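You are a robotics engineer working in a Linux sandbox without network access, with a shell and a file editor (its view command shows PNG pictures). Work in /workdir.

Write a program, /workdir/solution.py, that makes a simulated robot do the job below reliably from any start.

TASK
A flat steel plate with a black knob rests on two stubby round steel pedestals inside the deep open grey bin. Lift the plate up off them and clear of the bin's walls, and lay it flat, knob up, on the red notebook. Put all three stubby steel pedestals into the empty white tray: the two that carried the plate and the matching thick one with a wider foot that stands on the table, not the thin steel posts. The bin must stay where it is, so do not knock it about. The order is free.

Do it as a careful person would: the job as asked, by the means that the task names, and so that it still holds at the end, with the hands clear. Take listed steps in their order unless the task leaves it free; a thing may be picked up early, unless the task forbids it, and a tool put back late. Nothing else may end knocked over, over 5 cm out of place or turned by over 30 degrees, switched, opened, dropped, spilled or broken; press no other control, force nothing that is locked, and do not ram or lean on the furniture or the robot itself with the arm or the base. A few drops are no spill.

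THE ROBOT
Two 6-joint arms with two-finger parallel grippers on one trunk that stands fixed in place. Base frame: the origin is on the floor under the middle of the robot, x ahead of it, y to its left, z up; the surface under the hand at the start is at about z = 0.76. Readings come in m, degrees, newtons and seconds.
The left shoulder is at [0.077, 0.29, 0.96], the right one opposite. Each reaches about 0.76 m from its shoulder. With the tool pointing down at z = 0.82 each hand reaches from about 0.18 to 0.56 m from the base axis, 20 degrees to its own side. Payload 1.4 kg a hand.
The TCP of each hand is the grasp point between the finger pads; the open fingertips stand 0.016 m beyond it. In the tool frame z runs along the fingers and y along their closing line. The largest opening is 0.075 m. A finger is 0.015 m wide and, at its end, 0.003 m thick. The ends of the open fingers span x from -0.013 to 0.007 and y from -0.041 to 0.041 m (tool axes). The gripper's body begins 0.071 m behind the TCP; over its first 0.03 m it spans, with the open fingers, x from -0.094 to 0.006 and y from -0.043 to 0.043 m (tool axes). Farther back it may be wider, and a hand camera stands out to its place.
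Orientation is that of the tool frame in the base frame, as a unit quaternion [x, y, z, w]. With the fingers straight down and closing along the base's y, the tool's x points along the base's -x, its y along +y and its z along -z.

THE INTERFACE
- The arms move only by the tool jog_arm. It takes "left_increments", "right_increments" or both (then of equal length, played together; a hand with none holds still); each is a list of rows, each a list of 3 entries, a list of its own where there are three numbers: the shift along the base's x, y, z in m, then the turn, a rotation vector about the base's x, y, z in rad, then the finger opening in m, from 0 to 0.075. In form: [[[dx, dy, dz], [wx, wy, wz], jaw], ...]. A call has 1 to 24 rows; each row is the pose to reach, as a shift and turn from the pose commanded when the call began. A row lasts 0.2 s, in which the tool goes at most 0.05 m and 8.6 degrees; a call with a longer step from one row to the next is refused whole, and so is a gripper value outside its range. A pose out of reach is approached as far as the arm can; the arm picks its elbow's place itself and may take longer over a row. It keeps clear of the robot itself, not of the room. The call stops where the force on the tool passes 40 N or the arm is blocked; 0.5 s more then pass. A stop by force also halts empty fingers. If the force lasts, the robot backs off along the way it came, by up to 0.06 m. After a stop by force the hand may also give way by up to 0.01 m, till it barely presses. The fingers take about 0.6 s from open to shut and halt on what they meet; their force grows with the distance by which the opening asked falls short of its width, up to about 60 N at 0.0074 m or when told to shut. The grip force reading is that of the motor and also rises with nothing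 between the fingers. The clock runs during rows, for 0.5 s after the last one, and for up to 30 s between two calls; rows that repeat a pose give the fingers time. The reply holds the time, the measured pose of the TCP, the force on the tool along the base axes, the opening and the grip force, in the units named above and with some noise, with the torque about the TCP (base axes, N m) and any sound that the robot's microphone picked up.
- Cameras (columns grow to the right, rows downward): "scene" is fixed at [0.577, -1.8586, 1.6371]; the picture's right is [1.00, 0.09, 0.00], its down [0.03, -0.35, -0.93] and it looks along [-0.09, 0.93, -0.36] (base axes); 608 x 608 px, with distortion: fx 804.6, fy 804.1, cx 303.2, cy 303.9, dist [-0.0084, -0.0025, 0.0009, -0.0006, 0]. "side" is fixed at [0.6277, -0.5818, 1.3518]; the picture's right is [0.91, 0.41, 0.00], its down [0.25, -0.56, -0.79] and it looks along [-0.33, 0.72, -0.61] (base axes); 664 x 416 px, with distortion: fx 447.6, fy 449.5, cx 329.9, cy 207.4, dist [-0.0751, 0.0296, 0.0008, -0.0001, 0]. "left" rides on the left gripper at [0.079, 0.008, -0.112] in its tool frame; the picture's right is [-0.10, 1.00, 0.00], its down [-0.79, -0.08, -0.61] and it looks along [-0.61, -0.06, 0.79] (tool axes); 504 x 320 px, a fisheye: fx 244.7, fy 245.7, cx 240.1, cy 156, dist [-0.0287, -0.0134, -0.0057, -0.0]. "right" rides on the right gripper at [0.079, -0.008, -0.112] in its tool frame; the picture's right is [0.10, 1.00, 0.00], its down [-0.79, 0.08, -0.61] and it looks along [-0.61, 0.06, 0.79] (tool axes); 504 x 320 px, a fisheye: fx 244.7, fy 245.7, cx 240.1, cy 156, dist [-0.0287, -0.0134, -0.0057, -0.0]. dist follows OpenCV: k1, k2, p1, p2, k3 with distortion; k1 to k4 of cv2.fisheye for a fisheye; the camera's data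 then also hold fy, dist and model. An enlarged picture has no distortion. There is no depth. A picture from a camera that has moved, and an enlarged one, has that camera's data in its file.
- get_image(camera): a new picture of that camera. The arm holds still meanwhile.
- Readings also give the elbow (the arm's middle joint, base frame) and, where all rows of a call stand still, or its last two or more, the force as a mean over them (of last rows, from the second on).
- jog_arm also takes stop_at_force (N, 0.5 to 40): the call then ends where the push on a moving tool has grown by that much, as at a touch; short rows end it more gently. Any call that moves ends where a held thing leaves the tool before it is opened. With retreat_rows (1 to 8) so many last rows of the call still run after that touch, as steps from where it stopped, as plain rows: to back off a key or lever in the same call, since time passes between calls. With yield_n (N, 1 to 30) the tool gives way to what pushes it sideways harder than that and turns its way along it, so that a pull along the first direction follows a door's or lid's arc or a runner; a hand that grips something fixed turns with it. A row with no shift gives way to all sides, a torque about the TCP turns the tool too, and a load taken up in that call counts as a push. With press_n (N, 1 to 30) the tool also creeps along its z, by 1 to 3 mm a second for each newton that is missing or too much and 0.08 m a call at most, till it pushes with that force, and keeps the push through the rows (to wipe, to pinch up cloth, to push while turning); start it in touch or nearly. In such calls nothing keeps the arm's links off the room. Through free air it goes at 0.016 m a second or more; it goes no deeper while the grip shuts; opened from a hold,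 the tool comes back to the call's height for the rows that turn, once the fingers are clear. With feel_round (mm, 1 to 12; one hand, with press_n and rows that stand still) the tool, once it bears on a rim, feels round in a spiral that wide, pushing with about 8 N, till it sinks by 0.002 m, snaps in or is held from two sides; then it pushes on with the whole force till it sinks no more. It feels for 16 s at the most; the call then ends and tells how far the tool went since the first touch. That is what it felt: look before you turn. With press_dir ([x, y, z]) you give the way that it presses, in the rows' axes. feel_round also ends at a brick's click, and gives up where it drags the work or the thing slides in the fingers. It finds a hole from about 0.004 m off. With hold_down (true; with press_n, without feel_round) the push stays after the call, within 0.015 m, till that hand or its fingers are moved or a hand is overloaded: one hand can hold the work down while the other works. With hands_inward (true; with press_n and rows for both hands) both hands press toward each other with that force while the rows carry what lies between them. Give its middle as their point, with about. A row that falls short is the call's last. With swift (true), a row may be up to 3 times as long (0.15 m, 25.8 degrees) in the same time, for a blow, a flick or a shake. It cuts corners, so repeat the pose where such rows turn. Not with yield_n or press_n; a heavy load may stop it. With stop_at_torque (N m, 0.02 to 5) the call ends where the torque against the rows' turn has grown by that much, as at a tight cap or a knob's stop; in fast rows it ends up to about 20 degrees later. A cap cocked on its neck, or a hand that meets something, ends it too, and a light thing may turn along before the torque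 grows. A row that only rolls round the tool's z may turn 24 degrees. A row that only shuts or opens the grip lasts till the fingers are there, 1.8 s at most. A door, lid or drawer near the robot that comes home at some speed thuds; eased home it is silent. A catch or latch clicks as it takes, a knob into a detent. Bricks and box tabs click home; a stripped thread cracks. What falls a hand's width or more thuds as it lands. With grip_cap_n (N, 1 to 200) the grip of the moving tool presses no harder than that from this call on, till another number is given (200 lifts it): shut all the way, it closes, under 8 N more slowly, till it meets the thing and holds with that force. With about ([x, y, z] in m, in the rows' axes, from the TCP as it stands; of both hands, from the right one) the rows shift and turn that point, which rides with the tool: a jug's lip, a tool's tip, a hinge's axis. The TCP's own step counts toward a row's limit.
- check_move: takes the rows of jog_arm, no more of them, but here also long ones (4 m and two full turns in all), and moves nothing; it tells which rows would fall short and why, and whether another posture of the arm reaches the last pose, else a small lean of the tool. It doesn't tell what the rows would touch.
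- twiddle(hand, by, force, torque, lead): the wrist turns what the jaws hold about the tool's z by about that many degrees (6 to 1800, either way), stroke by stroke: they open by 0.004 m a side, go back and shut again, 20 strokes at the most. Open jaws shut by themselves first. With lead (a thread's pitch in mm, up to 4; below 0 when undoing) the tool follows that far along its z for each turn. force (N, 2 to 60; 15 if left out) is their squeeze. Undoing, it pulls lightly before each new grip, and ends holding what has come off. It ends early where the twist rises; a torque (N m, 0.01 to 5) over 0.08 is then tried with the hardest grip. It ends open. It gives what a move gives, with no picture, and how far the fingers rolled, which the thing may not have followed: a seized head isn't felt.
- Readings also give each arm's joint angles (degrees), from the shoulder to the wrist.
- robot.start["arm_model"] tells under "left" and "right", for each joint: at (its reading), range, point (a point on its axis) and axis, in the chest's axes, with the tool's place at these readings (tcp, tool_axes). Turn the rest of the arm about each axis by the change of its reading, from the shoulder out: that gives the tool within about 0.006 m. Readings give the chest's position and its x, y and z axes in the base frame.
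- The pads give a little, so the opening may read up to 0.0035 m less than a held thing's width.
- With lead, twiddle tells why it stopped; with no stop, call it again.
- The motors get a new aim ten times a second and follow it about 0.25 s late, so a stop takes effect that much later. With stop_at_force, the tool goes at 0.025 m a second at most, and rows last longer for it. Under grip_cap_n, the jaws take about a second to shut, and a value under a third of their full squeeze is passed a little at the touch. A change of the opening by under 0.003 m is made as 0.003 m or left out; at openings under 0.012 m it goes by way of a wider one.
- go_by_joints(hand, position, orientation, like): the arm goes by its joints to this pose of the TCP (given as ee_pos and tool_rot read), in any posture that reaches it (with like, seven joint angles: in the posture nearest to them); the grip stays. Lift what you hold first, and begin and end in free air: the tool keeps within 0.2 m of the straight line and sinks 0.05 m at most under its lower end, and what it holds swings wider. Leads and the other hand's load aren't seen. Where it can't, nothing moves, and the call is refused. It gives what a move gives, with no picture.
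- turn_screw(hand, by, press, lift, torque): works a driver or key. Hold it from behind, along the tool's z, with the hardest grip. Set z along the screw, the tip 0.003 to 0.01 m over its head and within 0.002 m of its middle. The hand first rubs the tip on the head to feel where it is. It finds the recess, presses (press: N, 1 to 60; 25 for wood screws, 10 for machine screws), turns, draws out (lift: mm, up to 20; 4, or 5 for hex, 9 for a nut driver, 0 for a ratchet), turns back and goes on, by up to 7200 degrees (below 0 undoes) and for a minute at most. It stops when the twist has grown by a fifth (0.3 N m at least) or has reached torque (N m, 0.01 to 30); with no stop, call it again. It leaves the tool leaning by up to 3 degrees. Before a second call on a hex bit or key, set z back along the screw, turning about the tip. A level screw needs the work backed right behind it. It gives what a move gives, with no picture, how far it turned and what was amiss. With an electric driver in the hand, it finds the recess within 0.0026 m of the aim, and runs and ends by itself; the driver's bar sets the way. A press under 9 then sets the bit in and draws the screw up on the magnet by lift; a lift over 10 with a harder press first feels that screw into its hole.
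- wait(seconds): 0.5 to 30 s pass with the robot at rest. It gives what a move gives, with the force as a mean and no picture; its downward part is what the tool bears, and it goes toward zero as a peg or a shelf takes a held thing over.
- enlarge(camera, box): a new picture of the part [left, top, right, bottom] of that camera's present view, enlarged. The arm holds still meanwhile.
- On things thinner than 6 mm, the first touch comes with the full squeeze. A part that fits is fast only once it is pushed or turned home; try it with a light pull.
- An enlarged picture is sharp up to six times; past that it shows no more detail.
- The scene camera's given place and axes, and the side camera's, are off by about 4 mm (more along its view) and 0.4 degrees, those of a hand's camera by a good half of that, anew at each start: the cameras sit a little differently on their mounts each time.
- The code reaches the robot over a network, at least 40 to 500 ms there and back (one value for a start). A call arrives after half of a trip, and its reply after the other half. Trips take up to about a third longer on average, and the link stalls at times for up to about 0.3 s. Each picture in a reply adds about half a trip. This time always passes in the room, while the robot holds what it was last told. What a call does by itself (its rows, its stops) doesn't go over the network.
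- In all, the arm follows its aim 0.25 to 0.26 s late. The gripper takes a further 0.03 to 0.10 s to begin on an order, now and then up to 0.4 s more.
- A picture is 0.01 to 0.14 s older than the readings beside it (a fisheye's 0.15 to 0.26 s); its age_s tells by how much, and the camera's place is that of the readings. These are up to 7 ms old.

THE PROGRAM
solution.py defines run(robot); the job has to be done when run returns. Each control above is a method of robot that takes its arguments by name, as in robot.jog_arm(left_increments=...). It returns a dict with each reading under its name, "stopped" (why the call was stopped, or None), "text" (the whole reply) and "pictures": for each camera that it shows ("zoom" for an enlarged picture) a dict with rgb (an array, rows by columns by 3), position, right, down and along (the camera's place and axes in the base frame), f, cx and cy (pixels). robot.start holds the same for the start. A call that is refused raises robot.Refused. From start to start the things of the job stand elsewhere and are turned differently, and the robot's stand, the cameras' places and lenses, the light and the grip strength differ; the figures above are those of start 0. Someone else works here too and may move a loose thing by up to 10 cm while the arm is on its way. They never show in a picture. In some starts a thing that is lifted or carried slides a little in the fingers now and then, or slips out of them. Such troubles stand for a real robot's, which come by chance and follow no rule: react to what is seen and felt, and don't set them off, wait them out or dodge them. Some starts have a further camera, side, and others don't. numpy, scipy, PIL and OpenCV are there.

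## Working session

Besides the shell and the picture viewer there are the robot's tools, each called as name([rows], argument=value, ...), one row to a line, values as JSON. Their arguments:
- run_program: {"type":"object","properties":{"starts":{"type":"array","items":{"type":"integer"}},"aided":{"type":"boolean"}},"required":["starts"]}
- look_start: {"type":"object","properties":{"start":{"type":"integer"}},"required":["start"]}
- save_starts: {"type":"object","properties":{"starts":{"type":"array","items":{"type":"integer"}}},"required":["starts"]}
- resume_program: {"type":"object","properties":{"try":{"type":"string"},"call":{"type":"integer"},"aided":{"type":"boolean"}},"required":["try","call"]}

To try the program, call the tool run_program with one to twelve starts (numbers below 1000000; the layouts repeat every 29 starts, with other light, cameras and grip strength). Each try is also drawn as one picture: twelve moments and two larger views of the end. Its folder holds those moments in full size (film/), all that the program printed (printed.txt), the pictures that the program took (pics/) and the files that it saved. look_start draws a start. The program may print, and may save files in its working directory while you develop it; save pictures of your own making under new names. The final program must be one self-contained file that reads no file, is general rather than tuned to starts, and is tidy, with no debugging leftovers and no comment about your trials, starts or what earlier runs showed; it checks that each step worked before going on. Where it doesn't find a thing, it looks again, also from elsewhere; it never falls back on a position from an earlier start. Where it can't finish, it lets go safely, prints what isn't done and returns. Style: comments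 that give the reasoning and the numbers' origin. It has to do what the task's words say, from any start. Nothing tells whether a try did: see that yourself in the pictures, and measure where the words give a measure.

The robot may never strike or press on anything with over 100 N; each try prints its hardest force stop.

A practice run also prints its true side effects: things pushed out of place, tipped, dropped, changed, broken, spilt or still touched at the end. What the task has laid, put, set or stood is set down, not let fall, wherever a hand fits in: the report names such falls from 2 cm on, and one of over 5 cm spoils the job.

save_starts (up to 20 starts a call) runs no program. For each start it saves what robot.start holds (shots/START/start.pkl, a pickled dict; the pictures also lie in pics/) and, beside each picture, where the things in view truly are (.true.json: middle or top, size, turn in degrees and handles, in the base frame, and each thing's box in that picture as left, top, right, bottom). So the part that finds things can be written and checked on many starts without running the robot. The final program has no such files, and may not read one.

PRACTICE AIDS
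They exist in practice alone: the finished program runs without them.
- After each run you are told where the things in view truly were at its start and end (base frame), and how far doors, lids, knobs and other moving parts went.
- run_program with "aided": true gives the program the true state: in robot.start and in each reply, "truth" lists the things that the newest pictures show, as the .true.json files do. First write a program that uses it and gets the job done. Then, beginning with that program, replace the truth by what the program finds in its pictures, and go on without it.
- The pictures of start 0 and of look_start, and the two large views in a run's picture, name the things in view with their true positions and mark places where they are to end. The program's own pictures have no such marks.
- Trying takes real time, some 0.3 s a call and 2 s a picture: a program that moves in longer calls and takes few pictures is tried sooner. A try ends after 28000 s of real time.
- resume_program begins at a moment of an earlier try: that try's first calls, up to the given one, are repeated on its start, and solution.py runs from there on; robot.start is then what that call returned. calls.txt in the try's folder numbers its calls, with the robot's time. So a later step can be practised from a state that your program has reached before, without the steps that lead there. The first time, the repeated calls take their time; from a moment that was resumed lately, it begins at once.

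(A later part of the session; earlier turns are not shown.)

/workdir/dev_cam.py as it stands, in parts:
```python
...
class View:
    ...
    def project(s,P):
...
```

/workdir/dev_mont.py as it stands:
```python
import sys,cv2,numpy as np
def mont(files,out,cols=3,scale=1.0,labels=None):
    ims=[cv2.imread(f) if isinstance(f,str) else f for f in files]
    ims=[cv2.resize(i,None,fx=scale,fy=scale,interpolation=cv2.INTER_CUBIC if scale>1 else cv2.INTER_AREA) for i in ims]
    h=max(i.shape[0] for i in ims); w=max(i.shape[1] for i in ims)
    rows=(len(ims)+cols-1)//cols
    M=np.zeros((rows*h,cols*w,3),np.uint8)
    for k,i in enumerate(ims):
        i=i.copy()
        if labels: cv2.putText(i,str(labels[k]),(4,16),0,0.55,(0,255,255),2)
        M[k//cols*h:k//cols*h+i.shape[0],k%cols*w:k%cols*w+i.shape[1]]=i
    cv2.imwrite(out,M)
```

View /workdir/v/a.png

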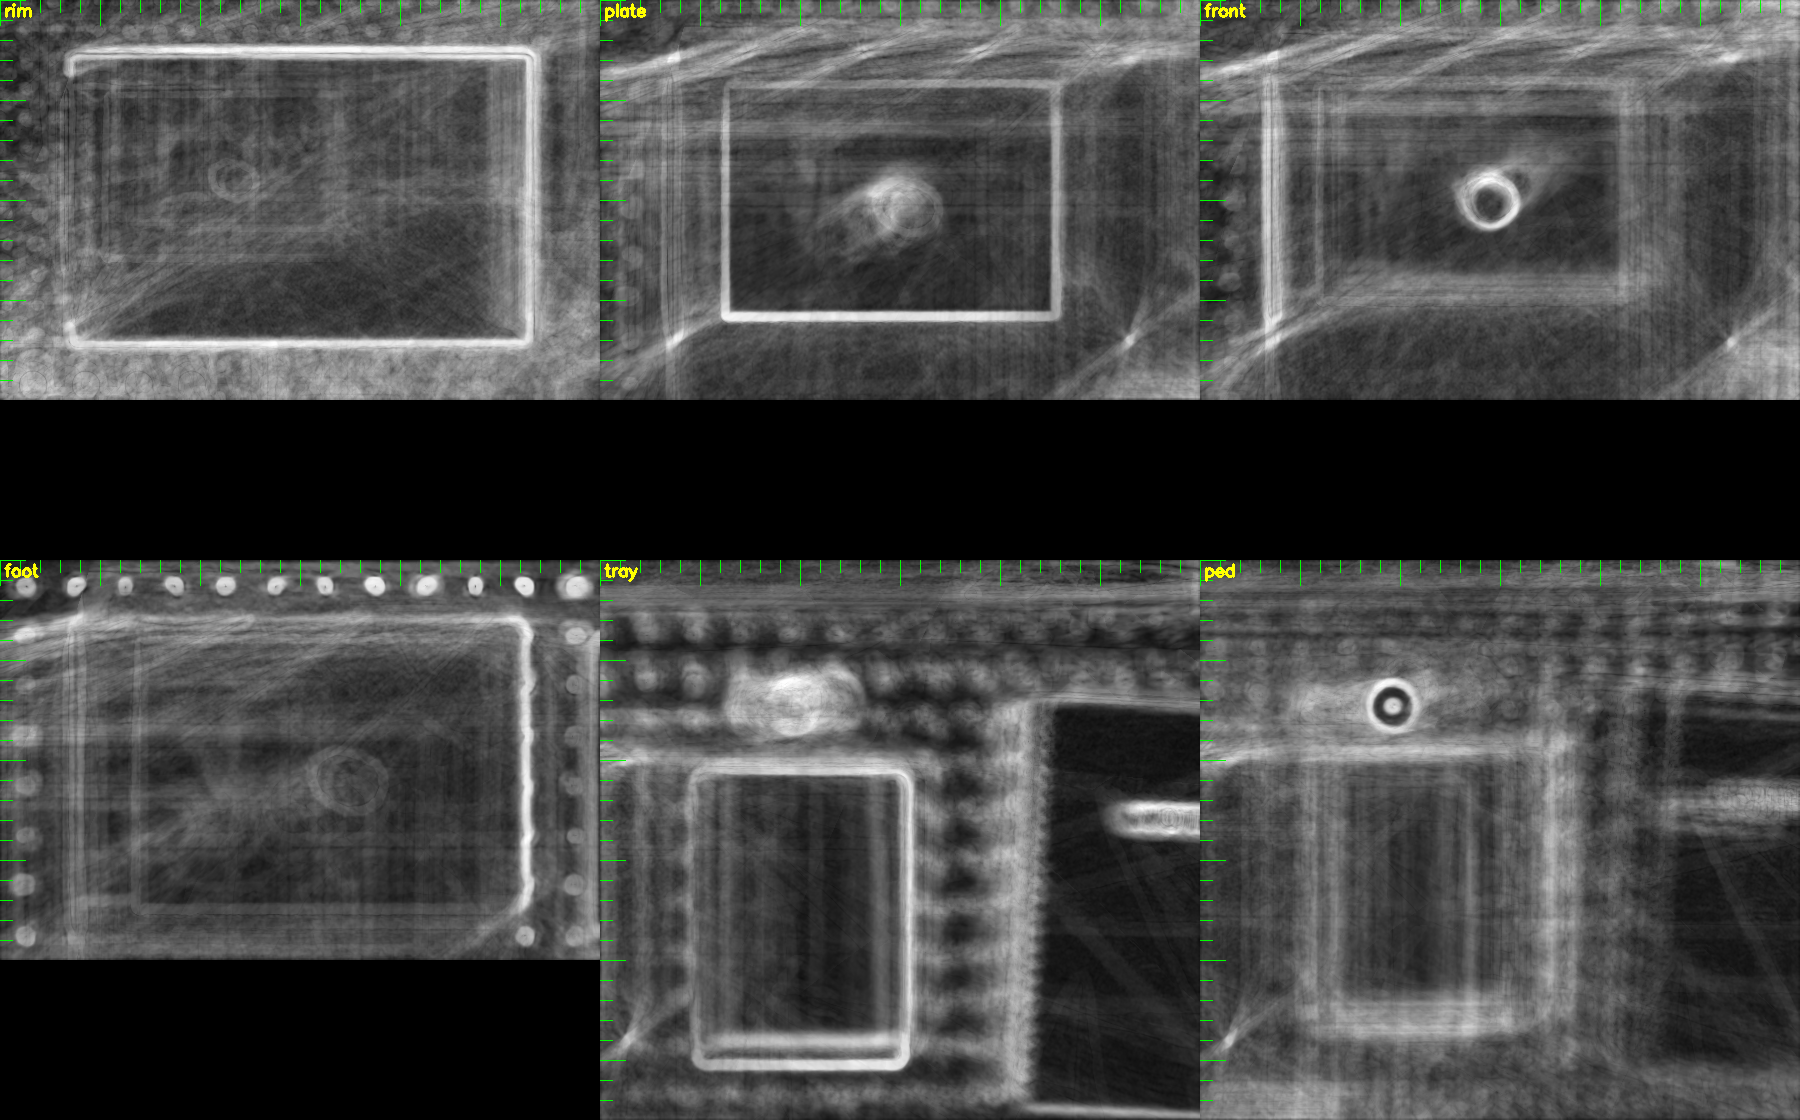

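```bash
cd /workdir && cat > dev_t8.py <<'EOF'
from dev_cam import *
from dev_mont import mont
ims=[]
for side in ('left','right'):
    A=[];M=[]
    for s in range(40):
        st=pickle.load(open(f'shots/{s}/start.pkl','rb'));v=View(st['pictures'][side])
        m=st['arm_model'][side];Rt=np.array(m['tool_axes']).T;p=np.array(m['tcp'])+st['chest position']
        M.append(np.r_[(v.c-p)@Rt,np.degrees(Rot.from_matrix(Rt.T@v.R).as_rotvec()),v.fx,v.cx,v.cy,st[side+'_gripper_width']])
        A.append((v.rgb.max(2)<45).astype(np.float32))
    print(np.mean(M,0).round(4),np.std(M,0).round(4))
    im=cv2.cvtColor((255*(1-np.mean(A,0))).astype(np.uint8),cv2.COLOR_GRAY2BGR);im=cv2.resize(im,None,fx=3,fy=3,interpolation=cv2.INTER_CUBIC)
    for sg in (-1,1):
        for P in [(0.007,0.0375,0.016),(0.007,0.0405,0.016),(-0.008,0.0375,0.016),(0.007,0.0375,-0.06),(0.007,0.0615,-0.052),(-0.094,0.0375,-0.05),(-0.045,0.0375,-0.028),(0,0,0)]:
            u=v.project((p+Rt@(np.array(P)*[1,sg,1]))[None])[0];cv2.circle(im,tuple(((u+.5)*3).astype(int)),3,(0,0,255),-1)
    ims.append(im[250:900,200:1300])
mont(ims,'v/a.png',1,1.0)
EOF
python3 dev_t8.py
```

```text
[ 7.95000e-02  7.80000e-03 -1.12500e-01 -2.84325e+01 -3.13721e+01
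  9.17801e+01  2.44700e+02  2.40100e+02  1.56000e+02  7.50000e-02] [0.0005 0.0005 0.0002 0.0519 0.0411 0.0519 0.     0.     0.     0.0001]
[ 7.96000e-02 -7.90000e-03 -1.11800e-01 -3.05571e+01 -2.77240e+01
  8.11141e+01  2.44700e+02  2.40100e+02  1.56000e+02  7.50000e-02] [0.0006 0.0007 0.0001 0.0467 0.0403 0.0501 0.     0.     0.     0.0001]
```

View /workdir/v/a.png

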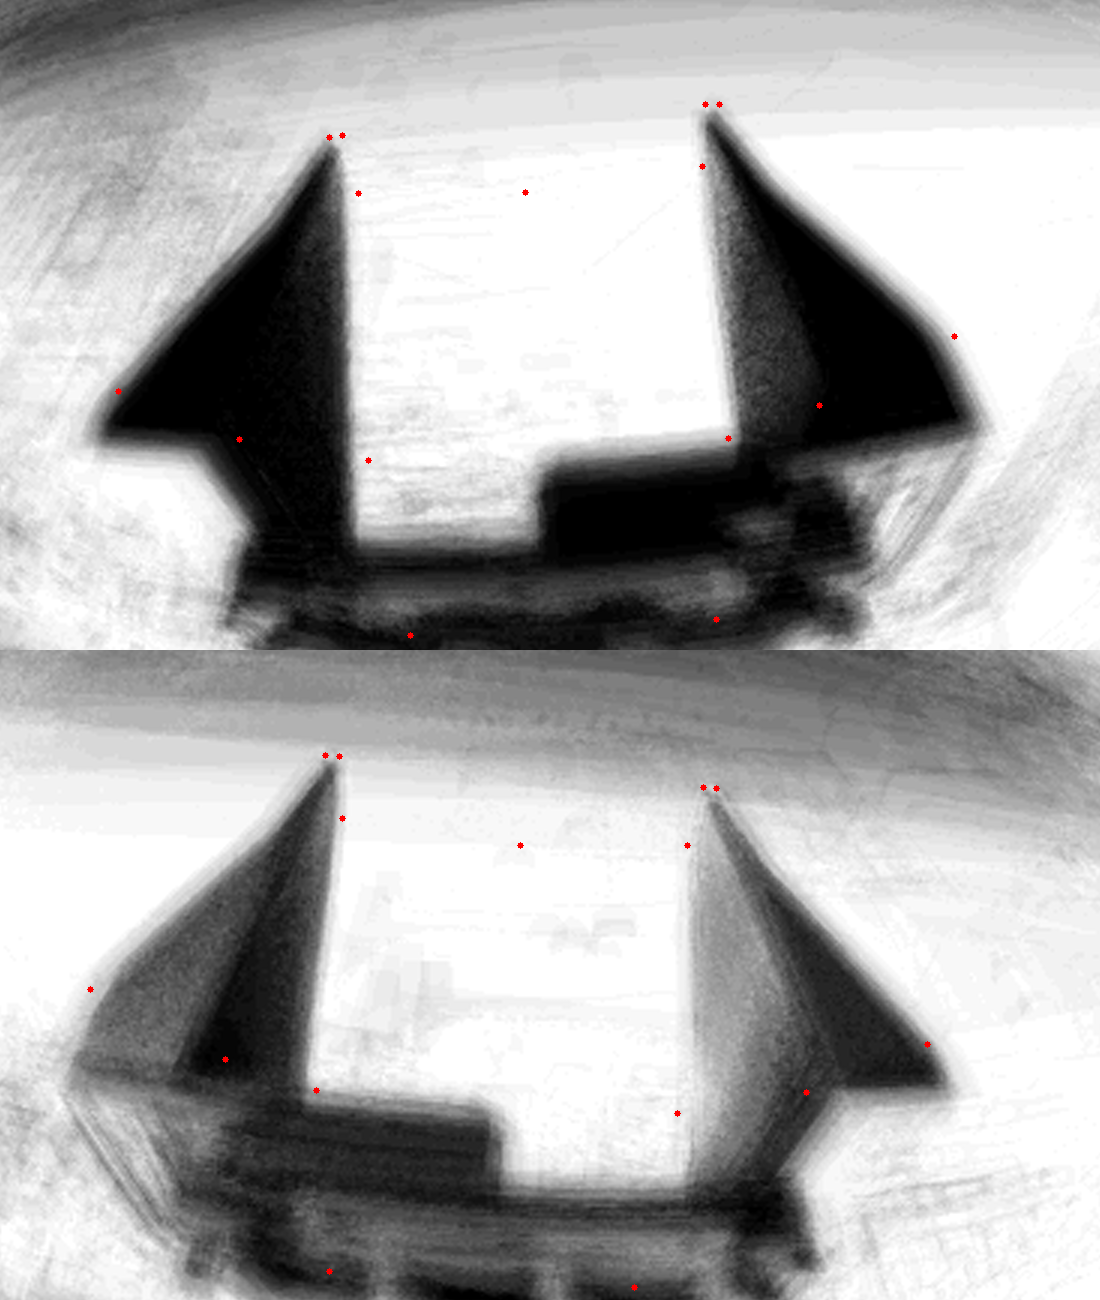

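```bash
cd /workdir && cat > dev_t9.py <<'EOF'
from dev_cam import *
from scipy.ndimage import map_coordinates
from scipy.optimize import minimize
np.set_printoptions(precision=1,suppress=True,linewidth=200)
D=[]
for side in ('left','right'):
    for s in range(40):
        st=pickle.load(open(f'shots/{s}/start.pkl','rb'));v=View(st['pictures'][side])
        Rt=Rot.from_quat(st[side+'_tool_rot']).as_matrix();p=np.array(st[side+'_ee_pos'])
        v.c=(v.c-p)@Rt;v.R=Rt.T@v.R
        v.g=cv2.GaussianBlur(np.log(v.rgb.astype(np.float32).mean(2)+12),(0,0),1.0);v.side=side
        D.append(v)
def model(m):
    # outer back edge: thickness at z=.012,-.012,-.046 ; inner edge x at z=.012,-.026
    P=[];N=[]
    for sg in (-1,1):
        for z in np.linspace(0.012,-0.046,16):
            P.append((0.007,sg*(0.0375+np.interp(-z,[-0.012,0.012,0.046],m[:3])),z));N.append((0,sg,0.3))
        for z in np.linspace(0.012,-0.026,12):
            P.append((np.interp(-z,[-0.012,0.026],[-0.011,-0.043]),sg*(0.0375+np.interp(-z,[-0.012,0.026],m[3:5])),z));N.append((0,-sg,0))
    return np.array(P),np.array(N)
def score(v,P,N,T):
    a=v.project(P[None]+0.0007*N-T[:,None]);b=v.project(P[None]-0.0007*N-T[:,None])
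    f=lambda u:map_coordinates(v.g,[u[...,1],u[...,0]],order=1)
    return np.tanh((f(a)-f(b))/0.6).mean(1)
G=np.stack(np.meshgrid(*[np.arange(-0.008,0.0081,0.001)]*3),-1).reshape(-1,3)
m=np.array([0.0035,0.008,0.022,0.0005,0.0005])
for it in range(3):
    P,N=model(m);T=[];S=[]
    for v in D:
        t=G[score(v,P,N,G).argmax()];g=t+G/8;sc=score(v,P,N,g);T.append(g[sc.argmax()]);S.append(sc.max())
    T=np.array(T);C=np.array([t@v.R for t,v in zip(T,D)])
    print('tool mean',T[:40].mean(0)*1e3,T[40:].mean(0)*1e3,'std',T.std(0)*1e3,'cam std',C.std(0)*1e3,'max',np.abs(C).max(0)*1e3,np.mean(S))
    T0=T-T.mean(0)
    m=minimize(lambda m:-sum(score(v,*model(m*1e-3),t[None])[0] for v,t in zip(D,T0)),m*1e3,method='Powell',options=dict(maxiter=2)).x*1e-3;print(m*1e3)
print('1 left',T[1]*1e3,'1 right',T[41]*1e3,'18 left',T[18]*1e3,'18 right',T[58]*1e3)
EOF
python3 dev_t9.py
```

```text
tool mean [0.3 0.5 4.9] [-0.2  0.4  4.5] std [2.1 1.5 2.6] cam std [1.5 1.5 3. ] max [3.9 5.9 9.2] 0.77011967
[ 2.4  6.1 20.4  0.7  1.9]
tool mean [0.2 0.6 0.5] [-0.3  0.3  0.1] std [2.1 1.5 2.6] cam std [1.5 1.6 3. ] max [4.  3.7 7.1] 0.79807675
[ 2.3  6.2 20.4  0.6  2. ]
tool mean [0.2 0.6 0.6] [-0.3  0.3  0.4] std [2.1 1.5 2.6] cam std [1.5 1.6 3. ] max [4.  3.8 7.2] 0.7988941
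[ 2.3  6.2 20.4  0.6  2. ]
1 left [-2.1  0.4  2.1] 1 right [-0.9 -2.4  2.5] 18 left [ 0.4 -0.6  1.2] 18 right [ 0.4  0.4 -2.4]
```

```bash
mkdir -p /workdir/src && cd /workdir/src && cat > a_head.py <<'EOF'
"""Move a knobbed plate from a bin onto a notebook, and three pedestals into a tray."""
import itertools

import cv2
import numpy as np
from scipy.optimize import least_squares
from scipy.spatial.transform import Rotation as Rot

# --------------------------------------------------------------------------- sizes
# Metres and radians throughout.  The sizes of the things are measured in calibrated pictures.
TABLE = 0.76                        # height of the bench top
PITCH = 0.025                       # spacing of its tapped holes (metric optical bench)
BIN_HALF = (0.073, 0.1155)          # to the middle of the 5 mm rim; the low wall is at -y
BIN_FLOOR, BIN_LOW_WALL, BIN_RIM = TABLE + 0.004, TABLE + 0.071, TABLE + 0.125
TRAY_HALF = (0.074, 0.054)          # to the middle of the 2 mm rim
TRAY_FLOOR, TRAY_RIM = TABLE + 0.001, TABLE + 0.018
BOOK_HALF, BOOK_TOP = (0.0775, 0.105), TABLE + 0.013
PLATE_HALF, PLATE_THICK = (0.058, 0.0825), 0.002
KNOB_R, KNOB_HEAD, KNOB_TOP = 0.012, 0.016, 0.028   # top: above the plate's underside
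POST_R, FOOT_R, FOOT_H, POST_H = 0.0125, 0.016, 0.005, 0.038    # a pedestal

# The point between the pads, 12 mm from the finger ends and in the middle of their width
# (tool axes), at which a thing is held.  All planned poses are poses of this point.
GRIP = np.array([-0.003, 0.0, 0.004])
JAW_WIDE = 0.075
JAW_OPEN = 0.046                    # 10 mm of play a side; wider fingers would fill the bin
UP = np.array([0.0, 0.0, 1.0])


class Trouble(Exception):
    """A step didn't work out; the main loop looks again and decides anew."""


def turn(axis, angle):
    """Rotation matrices about one axis, for any array of angles."""
    cross = np.cross(np.eye(3), axis)
    angle = np.asarray(angle, float)[..., None, None]
    return np.eye(3) + np.sin(angle) * cross + (1 - np.cos(angle)) * (cross @ cross)


def rotvec(matrix):
    return Rot.from_matrix(matrix).as_rotvec()


def from_rotvec(vector):
    return Rot.from_rotvec(vector).as_matrix()


def apply(matrix, vector):
    return np.einsum("...ij,...j->...i", matrix, vector)


def wrap(value, period):
    return (value + period / 2) % period - period / 2


def grid(*axes):
    """All combinations of the axes' values, one a row."""
    return np.stack(np.meshgrid(*axes, indexing="ij"), -1).reshape(-1, len(axes))


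def spread(half, step):
    """Values from -half to half, zero among them, about a step apart."""
    return np.linspace(-half, half, 2 * int(round(half / step)) + 1)


def to_world(frame, points):
    """Points (x, y, ...) of a frame (x, y, yaw) on the bench, in world x and y."""
    points = np.asarray(points, float)[..., :2]
    return points @ turn(UP, frame[2])[:2, :2].T + frame[:2]


def to_frame(frame, points):
    return (np.asarray(points, float)[..., :2] - frame[:2]) @ turn(UP, frame[2])[:2, :2]


def tool_axes(pose):
    """Orientation of poses (x, y, z, heading, tilt).

    The closing line is always level, as upright cylinders need it.  At tilt 0 the fingers
    point down; a tilt swings them up towards the heading, which lengthens the arm's reach.
    """
    pose = np.asarray(pose)
    return turn(UP, pose[..., 3]) @ turn([0, -1, 0], pose[..., 4]) @ np.diag([-1.0, 1, -1])


def raised(pose, height):
    return pose + np.array([0, 0, height, 0, 0])

EOF
cat > b_view.py <<'EOF'

# ------------------------------------------------------------------------- pictures
class View:
    """A picture with its lens and its place in the world."""

    def __init__(self, picture):
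        self.rgb = picture["rgb"]
        self.place = np.array(picture["position"], float)
        self.axes = from_rotvec(rotvec(np.array([picture[k] for k in ("right", "down", "along")]).T))
        self.focal = np.array([picture["f"], picture.get("fy", picture["f"])])
        self.centre = np.array([picture["cx"], picture["cy"]])
        self.fisheye = picture.get("model") == "fisheye"
        self.dist = np.array(picture.get("dist", np.zeros(5)), float)
        # Logarithms make contrasts independent of the light; the offset calms the grain
        # in dark parts.
        self.grey = np.log(self.rgb.astype(np.float32).mean(2) + 12)
        self.clear = np.ones(self.grey.shape, np.float32)      # 0 where the own hand is

    def project(self, points):
        """Pixels of world points; far outside the picture for those that the lens can't see."""
        x, y, z = np.moveaxis((points - self.place) @ self.axes, -1, 0)
        k = self.dist
        if self.fisheye:
            r = np.hypot(x, y) + 1e-9
            t = np.arctan2(r, z)
            scale = t * np.polyval([k[3], k[2], k[1], k[0], 1], t * t) / r
            u, v, seen = x * scale, y * scale, t < 1.1         # the lens's circle ends there
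        else:
            a, b = x / np.maximum(z, 1e-3), y / np.maximum(z, 1e-3)
            r2 = a * a + b * b
            scale = np.polyval([k[4], k[1], k[0], 1], r2)
            u = a * scale + 2 * k[2] * a * b + k[3] * (r2 + 2 * a * a)
            v = b * scale + 2 * k[3] * a * b + k[2] * (r2 + 2 * b * b)
            seen = (z > 0) & (r2 < 1.5)
        pixels = np.stack([u, v], -1) * self.focal + self.centre
        pixels[~seen] = -999
        return pixels.astype(np.float32)

    @staticmethod
    def sample(image, pixels):
        """Values of an image at a table of pixels; 0 outside."""
        return cv2.remap(image, pixels, None, cv2.INTER_LINEAR)

    def find_holes(self):
        """World places of small dark spots on the bench plane, as the view is posed now."""
        res = 0.0012
        steps = spread(0.36, res)
        middle = self.place[:2] + 0.15 * self.axes[:2, 2]
        plane = grid(middle[0] + steps, middle[1] + steps, [TABLE]).reshape(len(steps), -1, 3)
        pixels = self.project(plane)
        top = cv2.GaussianBlur(self.sample(self.grey, pixels), (0, 0), 1.2)
        # Skip far and grazing parts, where one hole spacing covers under 4.5 pixels.
        a, b = np.gradient(pixels, axis=(0, 1))
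        detail = (np.abs(a[..., 0] * b[..., 1] - a[..., 1] * b[..., 0])
                  / (np.sqrt((a * a + b * b).sum(-1)) + 1e-9))
        usable = (detail * PITCH / res > 4.5) & (self.sample(self.clear, pixels) > 0.99)
        usable = cv2.erode(usable.astype(np.uint8), np.ones((13, 13)), borderValue=0) > 0
        # A hole (6 mm) is darker than everything on a ring of 7.5 mm radius round it.
        ring = cv2.circle(np.zeros((13, 13), np.uint8), (6, 6), 6, 1)
        depth = cv2.erode(top, ring) - top
        i, j = np.nonzero(usable & (depth > 0.035) & (top == cv2.erode(top, np.ones((11, 11)))))

        def vertex(before, after):
            return 0.5 * (before - after) / np.maximum(before - 2 * top[i, j] + after, 1e-4)

        shift = np.c_[vertex(top[i - 1, j], top[i + 1, j]), vertex(top[i, j - 1], top[i, j + 1])]
        return plane[i, j] + np.c_[res * shift, np.zeros(len(i))]

    def lock(self, anchor, doubt):
        """Correct the view's pose so that the holes fall on whole multiples of the pitch.

        `doubt` is how far the orientation may be off.  Of the solutions whole cells apart,
        the one that moves the point `anchor` least is taken.  Tells whether it worked.
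        """
        rays = self.find_holes() - self.place
        if len(rays) < 20:
            return False
        k = 2 * np.pi / PITCH
        # Coarse search: the right tilt, yaw and height bring all spots into one phase.  The
        # steps keep spots 0.2 m from the middle within a sixth of the pitch.
        yaws = spread(doubt, 0.022)
        heights = (self.place[2] - TABLE) * np.exp(spread(max(0.7 * doubt, 0.04), 0.02))
        similarity = (np.exp(1j * yaws)[:, None] * heights * k).astype(np.complex64)
        best = (0, None)
        for tilt in grid(spread(doubt, 0.028), spread(doubt, 0.028), [0.0]):
            d = rays @ from_rotvec(tilt).T
            z = similarity[..., None] * ((d[:, 0] + 1j * d[:, 1]) / -d[:, 2]).astype(np.complex64)
            score = sum(np.hypot(np.cos(a).sum(-1), np.sin(a).sum(-1)) for a in (z.real, z.imag))
            i, j = np.unravel_index(score.argmax(), score.shape)
            if score[i, j] > best[0]:
                best = (score[i, j], np.r_[rotvec(turn(UP, yaws[i]) @ from_rotvec(tilt)),
                                           self.place[:2], TABLE + heights[j]])
        x = best[1]                                            # added turn, and new place

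        def spots(x):
            d = rays @ from_rotvec(x[:3]).T
            return x[3:5] + d[:, :2] * (TABLE - x[5]) / d[:, 2:]

        def anchor_shift(x):
            return x[3:] + from_rotvec(x[:3]) @ (anchor - self.place) - anchor

        x[3:5] -= np.angle(np.exp(1j * k * spots(x)).sum(0)) / k
        x[3:5] -= PITCH * np.round(anchor_shift(x)[:2] / PITCH)
        for gate in (0.005, 0.003, 0.0025):
            holes = PITCH * np.round(spots(x) / PITCH)
            fits = np.linalg.norm(spots(x) - holes, axis=1) < gate
            # The weak prior only decides what a narrow patch of holes leaves open.
            x = least_squares(lambda x: np.r_[(spots(x) - holes)[fits].ravel() / 0.001,
                                              x[:3] * 4 / doubt, anchor_shift(x) * 10 / doubt],
                              x, loss="soft_l1", x_scale=0.01).x
        if fits.sum() < max(20, 0.3 * len(rays)):              # chance would fit 3 %
            return False
        self.axes, self.place = from_rotvec(x[:3]) @ self.axes, x[3:]
        self.holes = holes[fits]
        return True

EOF
cat > c_arm.py <<'EOF'

# ----------------------------------------------------------------------------- arms
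class Chain:
    """Kinematics of one arm as its motors see it, from the robot's own description."""

    def __init__(self, start, side):
        model = start["arm_model"][side]
        real = np.linalg.norm(model["axis"], axis=1) > 0.5     # one listed joint is a dummy
        chest, origin = np.array(start["chest axes"]).T, np.array(start["chest position"])
        self.rest = np.radians(model["at"])[real]
        self.limits = np.radians(model["range"])[real]
        self.points = np.array(model["point"])[real] @ chest.T + origin
        self.axes = np.array(model["axis"])[real] @ chest.T
        self.axes /= np.linalg.norm(self.axes, axis=1, keepdims=True)
        self.tool = from_rotvec(rotvec(chest @ np.array(model["tool_axes"]).T))
        self.grip = chest @ model["tcp"] + origin + self.tool @ GRIP

    def forward(self, q):
        """Grip point, tool axes and the joints' points, for any array of joint angles."""
        rotation, shift, joints = np.eye(3), np.zeros(np.shape(q)[:-1] + (3,)), []
        for k, (point, axis) in enumerate(zip(self.points, self.axes)):
            joints.append(apply(rotation, point) + shift)
            rotation = rotation @ turn(axis, q[..., k] - self.rest[k])
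            shift = joints[-1] - apply(rotation, point)
        return apply(rotation, self.grip) + shift, rotation @ self.tool, np.stack(joints, -2)

    def inverse(self, grip, axes):
        """Joint angles (elbow up) and the stretch left in the arm, below 0 if out of reach.

        A vertical joint turns a plane with three parallel joints; the last two axes meet in
        that plane, at the wrist.  Points of the plane are complex numbers, outward + i up.
        """
        base, shoulder, elbow, knuckle, fifth, sixth = self.points
        swing, roll, across = self.axes[4], self.axes[5], self.axes[1]
        outward = np.cross(across, UP)
        wrist = sixth + roll * ((fifth - sixth) @ roll)

        def planar(point):
            return (point - base) @ outward + 1j * point[..., 2]

        def angle(a, b, axis):
            return np.arctan2(np.cross(a, b) @ axis, (a * b).sum(-1) - (a @ axis) * (b @ axis))

        goal = grip + apply(axes, self.tool.T @ (wrist - self.grip))
        azimuth = angle(outward, goal - base, UP)
        back = turn(UP, -azimuth)
        rest = back @ axes @ self.tool.T                       # what joints 2 to 6 must turn
        pointing, upright = apply(rest, roll), np.cross(swing, across)
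        upright *= np.sign(upright @ roll)
        q5 = (np.arcsin(np.clip(pointing @ across, -1, 1)) - np.arcsin(roll @ across)) \
            * np.sign(np.cross(swing, upright) @ across)
        pitch = angle(upright, pointing, across)
        q6 = angle(swing, apply(turn(swing, -q5) @ turn(across, -pitch) @ rest, swing), roll)
        upper, fore = planar(elbow) - planar(shoulder), planar(knuckle) - planar(elbow)
        span = (planar(apply(back, goal - base) + base) - planar(shoulder)
                - (planar(wrist) - planar(knuckle)) * np.exp(-1j * pitch))
        cosine = (abs(span) ** 2 + abs(upper) ** 2 - abs(fore) ** 2) / (2 * abs(span * upper))
        upper_now = abs(upper) * np.exp(1j * (np.angle(span) + np.arccos(np.clip(cosine, -1, 1))))
        q2, q23 = np.angle(upper / upper_now), np.angle(fore / (span - upper_now))
        change = np.stack([azimuth * self.axes[0, 2], q2, q23 - q2, pitch - q23, q5, q6], -1)
        return self.rest + change, abs(upper) + abs(fore) - abs(span)


def hand_shape(jaw):
    """Balls (x, y, z, radius) that outline the hand, in tool axes from the grip point.

    Taken from pictures of the hand: a finger is a triangle that widens to x = -0.094 and
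    thickens to 24 mm; behind it come the rail, the round motor and the camera's stalk.
    """
    balls = []
    for z in np.linspace(0.016, -0.064, 11):
        front = np.interp(-z, [-0.016, 0.008, 0.028, 0.04, 0.048], [-0.01, -0.026, -0.045, -0.064, -0.094])
        thick = np.interp(-z, [-0.016, 0.012, 0.05], [0.003, 0.007, 0.024])
        for x in np.linspace(front, 0.007, 2 + int((0.007 - front) / 0.014)):
            balls += [(x, side * (jaw / 2 + y), z, 0) for side in (-1, 1) for y in (0, thick)]
    balls += [(x, y, -0.08, 0.011) for x, y in grid(np.linspace(-0.086, -0.002, 7), spread(0.035, 0.014))
              if abs(y) > 0.03 or abs(x + 0.044) > 0.04]
    balls += [(-0.044, 0, z, 0.031) for z in np.linspace(-0.1, -0.2, 6)]
    balls += [(x, 0, -0.122, 0.01) for x in np.linspace(-0.01, 0.07, 9)]
    balls += [(0.086, y, -0.121, 0.016) for y in (-0.01, 0.01)]
    return np.array(balls) - np.r_[GRIP, 0]


class Arm:
    """One arm with its camera, calibrated against the bench's holes as it works.

    The true hand is up to 8 degrees and 2 cm from where it is read.  Offsets of the six
    joints, a small motion of the base and a small turn of the camera explain that to about
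    a millimetre; these 15 numbers are fitted anew after every picture.
    """

    # Expected sizes of the 15 errors: joints (largest in the wrist), base turn, base shift
    # (which also takes up where the grid of holes begins), camera turn.
    ERROR_SIZES = np.r_[[0.015] * 3, 0.05, 0.04, 0.06, [0.015] * 3, 0.025, 0.025, 0.012, [0.004] * 3]
    PIVOT = np.array([0.4, 0.0, TABLE])

    def __init__(self, robot, side):
        self.robot, self.side = robot, side
        self.chain = Chain(robot.start, side)
        self.errors = np.zeros(15)
        self.sightings = []                 # (joint angles, true grip point, true axes)
        self.reply = robot.start
        self.command = self.joints()        # the joint angles last asked for
        self.jaw = self.width()
        self.load = None                    # balls of the thing held, in tool axes
        grip, axes, _ = self.chain.forward(self.command)
        view = View(robot.start["pictures"][side])
        self.given_mount = (view.place - grip) @ axes          # the camera in tool axes
        self.mount_axes = axes.T @ view.axes
        self.mount = self.given_mount

    # ---- readings and calibration
    def width(self):
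        return self.reply[self.side + "_gripper_width"]

    def joints(self):
        axes = Rot.from_quat(self.reply[self.side + "_tool_rot"]).as_matrix()
        return self.chain.inverse(self.reply[self.side + "_ee_pos"] + axes @ GRIP, axes)[0]

    def true_tool(self, q, errors=None):
        errors = self.errors if errors is None else errors
        grip, axes, _ = self.chain.forward(q + errors[:6])
        base = from_rotvec(errors[6:9])
        return apply(base, grip - self.PIVOT) + self.PIVOT + errors[9:12], base @ axes

    def pose(self):
        """Where the hand truly is: (x, y, z, heading, tilt)."""
        grip, axes = self.true_tool(self.joints())
        heading = np.arctan2(-axes[0, 1], axes[1, 1])
        return np.r_[grip, heading, np.arctan2(-axes[2, 0], -axes[2, 2])]

    def solve(self, poses):
        """Joint readings for true poses, and what is left of the reach and the joints' ranges."""
        back = from_rotvec(-self.errors[6:9])
        grip = apply(back, poses[..., :3] - self.errors[9:12] - self.PIVOT) + self.PIVOT
        q, stretch = self.chain.inverse(grip, back @ tool_axes(poses))
        q = q - self.errors[:6]
        play = np.minimum(q - self.chain.limits[:, 0], self.chain.limits[:, 1] - q).min(-1)
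        # The readings must be within reach as well as the truth; 0.2 m is the hand's length.
        stretch = np.minimum(stretch, self.chain.inverse(*self.chain.forward(q)[:2])[1])
        return q, np.minimum(stretch, 0.2 * play)

    def calibrate(self):
        q, grips, axes = (np.array(column) for column in zip(*self.sightings))
        # The hand moves on from its newest sighting, so that one counts most.
        weight = np.r_[np.ones(len(q) - 1), 3.0][:, None]

        def misfit(errors):
            grip, tool = self.true_tool(q, errors)
            twist = rotvec(tool @ from_rotvec(errors[12:]) @ axes.transpose(0, 2, 1))
            # A picture gives the pose to about 1 mm and 0.003 rad.
            return np.r_[(weight * np.c_[(grip - grips) / 0.001, twist / 0.003]).ravel(),
                         errors / self.ERROR_SIZES]

        self.errors = least_squares(misfit, self.errors, x_scale=self.ERROR_SIZES).x

    def fit_mount(self, views):
        """Find the camera's true place on the hand from the outlines of the wide open fingers.

        It is up to 7 mm from the given one, which would shift every grasp by as much.
        """
        outline, outward = [], []
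        for side in (-1, 1):
            for z in np.linspace(0.012, -0.046, 16):           # the outer edge of the back
                thick = np.interp(-z, [-0.012, 0.012, 0.046], [0.0023, 0.0062, 0.0204])
                outline.append((0.007, side * (JAW_WIDE / 2 + thick), z))
                outward.append((0, side, 0.3))
            for z, x, y in np.linspace((0.012, -0.011, 0.0006), (-0.026, -0.043, 0.002), 12):
                outline.append((x, side * (JAW_WIDE / 2 + y), z))      # the inner sloping edge
                outward.append((0, -side, 0))
        outline, outward = np.array(outline) - GRIP, 0.0007 * np.array(outward)
        mount = self.given_mount
        for step in (0.001, 0.00025):
            mounts = mount + grid(*[spread(9 * step, step)] * 3)
            score = 0
            for view in views:
                grey = cv2.GaussianBlur(view.grey, (0, 0), 1)
                outer, inner = (view.sample(grey, view.project(
                    (edge - mounts[:, None]) @ self.mount_axes @ view.axes.T + view.place))
                    for edge in (outline + outward, outline - outward))
                score = score + np.tanh((outer - inner) / 0.6).mean(1)     # fingers are dark
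            mount = mounts[score.argmax()]
        self.sightings = [(q, grip - axes @ (mount - self.mount), axes)
                          for q, grip, axes in self.sightings]
        self.mount = mount
        self.calibrate()

    def look(self, picture=None):
        """Take a picture, find its true pose and improve the calibration with it."""
        view = View(picture or self.robot.get_image(camera=self.side)["pictures"][self.side])
        read_axes = view.axes @ self.mount_axes.T
        q = self.chain.inverse(view.place - read_axes @ self.given_mount, read_axes)[0]
        grip, axes = self.true_tool(q)
        axes = axes @ from_rotvec(self.errors[12:])
        view.place, view.axes = grip + axes @ self.mount, axes @ self.mount_axes
        self.mask_hand(view, grip, axes)
        doubt = (0.18, 0.07, 0.05, 0.03)[min(len(self.sightings), 3)]
        view.locked = view.lock(grip, doubt)
        if view.locked:
            axes = view.axes @ self.mount_axes.T
            self.sightings.append((q, view.place - axes @ self.mount, axes))
            self.calibrate()
        return view

    def mask_hand(self, view, grip, axes):
        """Mark the parts of the picture that the fingers and their rail hide."""
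        balls = hand_shape(self.width())
        fingers = balls[balls[:, 3] == 0, :3]
        rail = grid([-0.094, 0.006], spread(0.045, 0.015), [-0.06, -0.09]) - GRIP
        for part in (fingers[fingers[:, 1] > 0], fingers[fingers[:, 1] < 0], rail):
            pixels = view.project(grip + part @ axes.T)
            cv2.fillConvexPoly(view.clear, cv2.convexHull(pixels[pixels[:, 0] > -999].astype(np.int32)), 0)
        view.clear = cv2.erode(view.clear, np.ones((9, 9)), borderValue=0)

    # ---- motion
    def play(self, angles, step=0.02, rest=1, **options):
        """Command a list of joint angles, in rows of at most `step` metres and 0.1 rad."""
        rows = [self.command]
        for q in angles:
            grips, axes, _ = self.chain.forward(np.array([rows[-1], q]))
            length = max(np.linalg.norm(grips[1] - grips[0]) / step,
                         np.linalg.norm(rotvec(axes[1] @ axes[0].T)) / 0.1)
            rows += list(np.linspace(rows[-1], q, int(length + 0.95) + 1)[1:]) or [q]
        rows = rows[1:] + [rows[-1]] * rest                    # the arm trails by over a row
        for first in range(0, len(rows), 24):
            batch = np.array([self.command] + rows[first:first + 24])
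            grips, axes, _ = self.chain.forward(batch)
            tcp = grips - axes @ GRIP
            increments = [[(p - tcp[0]).tolist(), rotvec(a @ axes[0].T).tolist(), self.jaw]
                          for p, a in zip(tcp[1:], axes[1:])]
            self.reply = self.robot.jog_arm(**{self.side + "_increments": increments}, **options)
            if self.reply["stopped"]:
                self.command = self.joints()
                return self.reply["stopped"]
            self.command = batch[-1]
        return None

    def follow(self, poses, step=0.02, rest=1):
        """Go through true poses on straight lines."""
        stopped = self.play(self.solve(densify(np.array(poses), step)[1:])[0], step, rest)
        if stopped:
            raise Trouble(f"the {self.side} arm was stopped: {stopped}")

    def settle(self, pose, tolerance=0.001):
        """Friction leaves the hand some millimetres short: ask for what is missing again."""
        goal = self.solve(pose)[0]
        for _ in range(5):
            now = self.joints()
            if np.linalg.norm(self.true_tool(now)[0] - pose[:3]) < tolerance:
                return
            stopped = self.play([self.command + 0.8 * (goal - now)], rest=0)
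            if stopped:
                raise Trouble(f"the {self.side} arm was stopped: {stopped}")

    def set_jaw(self, opening):
        self.jaw = opening
        self.play([self.command], rest=2)


def densify(poses, step, turn_step=0.1):
    """Poses along a polyline, no more than a step apart in place and in angle."""
    change = np.diff(poses, axis=0)
    lengths = np.maximum(np.linalg.norm(change[:, :3], axis=1) / step,
                         np.linalg.norm(change[:, 3:], axis=1) / turn_step)
    along = np.r_[0, np.cumsum(lengths + 1e-9)]
    marks = np.linspace(0, along[-1], int(along[-1]) + 2)
    return np.stack([np.interp(marks, along, column) for column in poses.T], -1)

EOF
cd /workdir && cat > dev_t10.py <<'EOF'
import pickle,time
src=''.join(open('src/'+f).read() for f in ('a_head.py','b_view.py','c_arm.py'));exec(src)
np.set_printoptions(precision=2,suppress=True,linewidth=200)
for s in (1,18):
  st=pickle.load(open(f'shots/{s}/start.pkl','rb'))
  class Rb: start=st
  for side in ('left','right'):
    A=Arm(Rb,side);C=A.chain
    q=C.rest+np.random.uniform(-0.5,0.5,(1000,6));g,a,_=C.forward(q);q2,m=C.inverse(g,a)
    print('ik err deg',np.degrees(np.abs(q2-q).max(0)), 'mount',A.given_mount*1e3, len(hand_shape(0.04)))
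    LOG=pickle.load(open(f'runs/004_start{s}/log.pkl','rb'));V=[]
    for o in [st]+LOG:
        if 'left_ee_pos' in o: A.reply=o
        if side in o.get('pictures',{}):
            t=time.time();e0=A.errors.copy();v=A.look(o['pictures'][side]);V.append(v)
            if len(V)==1: A.fit_mount(V);print('mount',(A.mount-A.given_mount)*1e3)
            q,g,a=A.sightings[-1];g0,a0=A.true_tool(q,e0)
            if len(V)<6 or len(V)>19 or not v.locked: print(v.locked,len(getattr(v,'holes',[])),(g-g0)*1e3,np.degrees(rotvec(a@(a0@from_rotvec(e0[12:])).T)),'%.2fs'%(time.time()-t))
    print(np.degrees(A.errors[:9]),A.errors[9:12]*1e3,np.degrees(A.errors[12:]))
cv2.imwrite('v/a.png',(v.rgb[...,::-1]*(0.5+0.5*v.clear[...,None])).astype(np.uint8)+(60*(1-v.clear[...,None])*[0,1,0]).astype(np.uint8))
EOF
python3 dev_t10.py
```

```text
ik err deg [0.02 0.   0.01 0.   0.01 0.01] mount [  82.92    8.32 -116.35] 285
mount [-2.25  0.25  2.5 ]
True 171 [-10.46  -9.9    0.48] [ 2.38 -1.12 -2.22] 0.31s
True 87 [-2.03 -0.56 -1.27] [-0.15  0.27  0.07] 0.07s
True 141 [-0.36  1.19 -0.91] [ 0.03 -0.22  0.07] 0.07s
True 52 [ 0.44 -0.99 -1.03] [ 0.07 -0.3  -0.04] 0.07s
True 61 [ 0.28  0.52 -0.38] [ 0.16 -0.11  0.16] 0.07s
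True 50 [-2.36 -1.71 -0.19] [-0.01  0.31 -0.32] 0.07s
True 144 [-0.6  -0.66 -0.5 ] [ 0.01 -0.04  0.04] 0.07s
True 131 [0.23 1.32 0.69] [-0.04 -0.1   0.07] 0.07s
True 84 [ 0.89 -0.46  0.51] [ 0.24 -0.06 -0.01] 0.07s
[ 0.37 -0.02 -0.22  0.66  2.17 -1.94  0.12 -0.42 -0.19] [-10.74 -16.3   -0.89] [-0.15  0.21 -0.26]
ik err deg [0.01 0.   0.   0.   0.01 0.01] mount [  82.2    -6.89 -115.7 ] 285
mount [-1.   -2.25  2.75]
True 158 [-11.52  12.73   0.63] [-1.89 -1.47 -4.15] 0.24s
True 134 [ 0.77  3.55 -0.18] [0.13 0.06 0.28] 0.07s
True 79 [-1.19 -2.1  -0.71] [-0.06  0.1  -0.36] 0.07s
True 93 [-0.18 -0.34 -0.13] [ 0.04 -0.04 -0.03] 0.06s
True 103 [-0.2  -0.52 -0.17] [ 0.05 -0.01 -0.01] 0.06s
True 55 [-2.74  1.39 -1.66] [-0.24 -0.43 -0.22] 0.07s
True 119 [ 1.58 -0.61  1.33] [0.15 0.04 0.01] 0.06s
True 81 [ 1.75  0.38 -0.45] [-0.23 -0.07 -0.09] 0.06s
True 145 [-0.88  1.    0.62] [0.06 0.27 0.15] 0.07s
True 132 [-0.27 -0.06  1.7 ] [ 0.06 -0.14 -0.12] 0.08s
True 38 [-0.92 -0.49  0.39] [-0.16 -0.01  0.3 ] 0.07s
True 46 [ 1.46 -0.3   3.55] [-0.16  0.48  0.24] 0.07s
True 64 [ 1.29 -2.08 -0.36] [-0.02 -0.21 -0.23] 0.07s
[ 0.28  0.63 -0.6   0.4   1.96  5.13  0.02 -1.07  0.12] [-11.07  13.23   2.34] [-0.02  0.03 -0.57]
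ik err deg [0.   0.   0.01 0.01 0.   0.  ] mount [  82.91    7.59 -116.51] 285
mount [ 0.25 -0.5   1.75]
True 134 [-13.22   6.51   3.15] [-2.2  -7.1  -0.45] 0.24s
True 79 [-2.98 -0.66 -4.71] [ 0.08  0.41 -0.  ] 0.06s
True 84 [1.24 0.13 1.53] [-0.26 -0.16  0.03] 0.06s
True 24 [-0.4  -0.29 -2.83] [ 0.2  -0.05  0.01] 0.06s
True 39 [2.98 0.85 1.3 ] [0.11 0.49 0.09] 0.06s
True 73 [-2.96 -3.23 -1.5 ] [ 0.17  0.1  -0.3 ] 0.06s
True 122 [-0.81 -0.87 -0.93] [ 0.07 -0.17 -0.  ] 0.07s
True 94 [0.35 1.39 0.79] [-0.17 -0.1   0.18] 0.07s
True 43 [-0.13  0.56  0.19] [ 0.13 -0.24  0.05] 0.06s
[ 0.03 -0.39 -0.16 -6.37 -0.52 -0.54  0.14 -0.34  0.11] [-39.97  15.46   1.69] [ 0.05 -0.09 -0.09]
ik err deg [0. 0. 0. 0. 0. 0.] mount [  83.06   -7.62 -116.02] 285
mount [ 0.25  0.25 -2.25]
True 219 [12.32 10.75 -1.15] [-0.01 -1.88 -3.17] 0.24s
True 162 [ 1.53 -1.84  0.48] [-0.78 -0.33 -0.09] 0.06s
True 126 [-1.73 -0.28 -0.92] [-0.39  0.21 -0.22] 0.06s
True 205 [ 1.24  2.37 -0.34] [0.02 0.11 0.39] 0.06s
True 124 [0.74 1.42 0.49] [-0.12 -0.28 -0.23] 0.06s
True 150 [ 0.05 -0.22  1.08] [-0.02 -0.1  -0.08] 0.06s
True 40 [-1.04 -0.72  0.09] [-0.08 -0.11  0.13] 0.06s
True 57 [-0.75  0.22  0.75] [-0.01 -0.09  0.16] 0.06s
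True 74 [ 1.7  -2.88 -0.74] [-0.12 -0.02 -0.2 ] 0.06s
[-0.17  0.64  0.11 -1.03 -0.25  3.34 -0.1  -1.29 -0.16] [13.49  9.82  4.36] [-0.02  0.05 -0.38]
```

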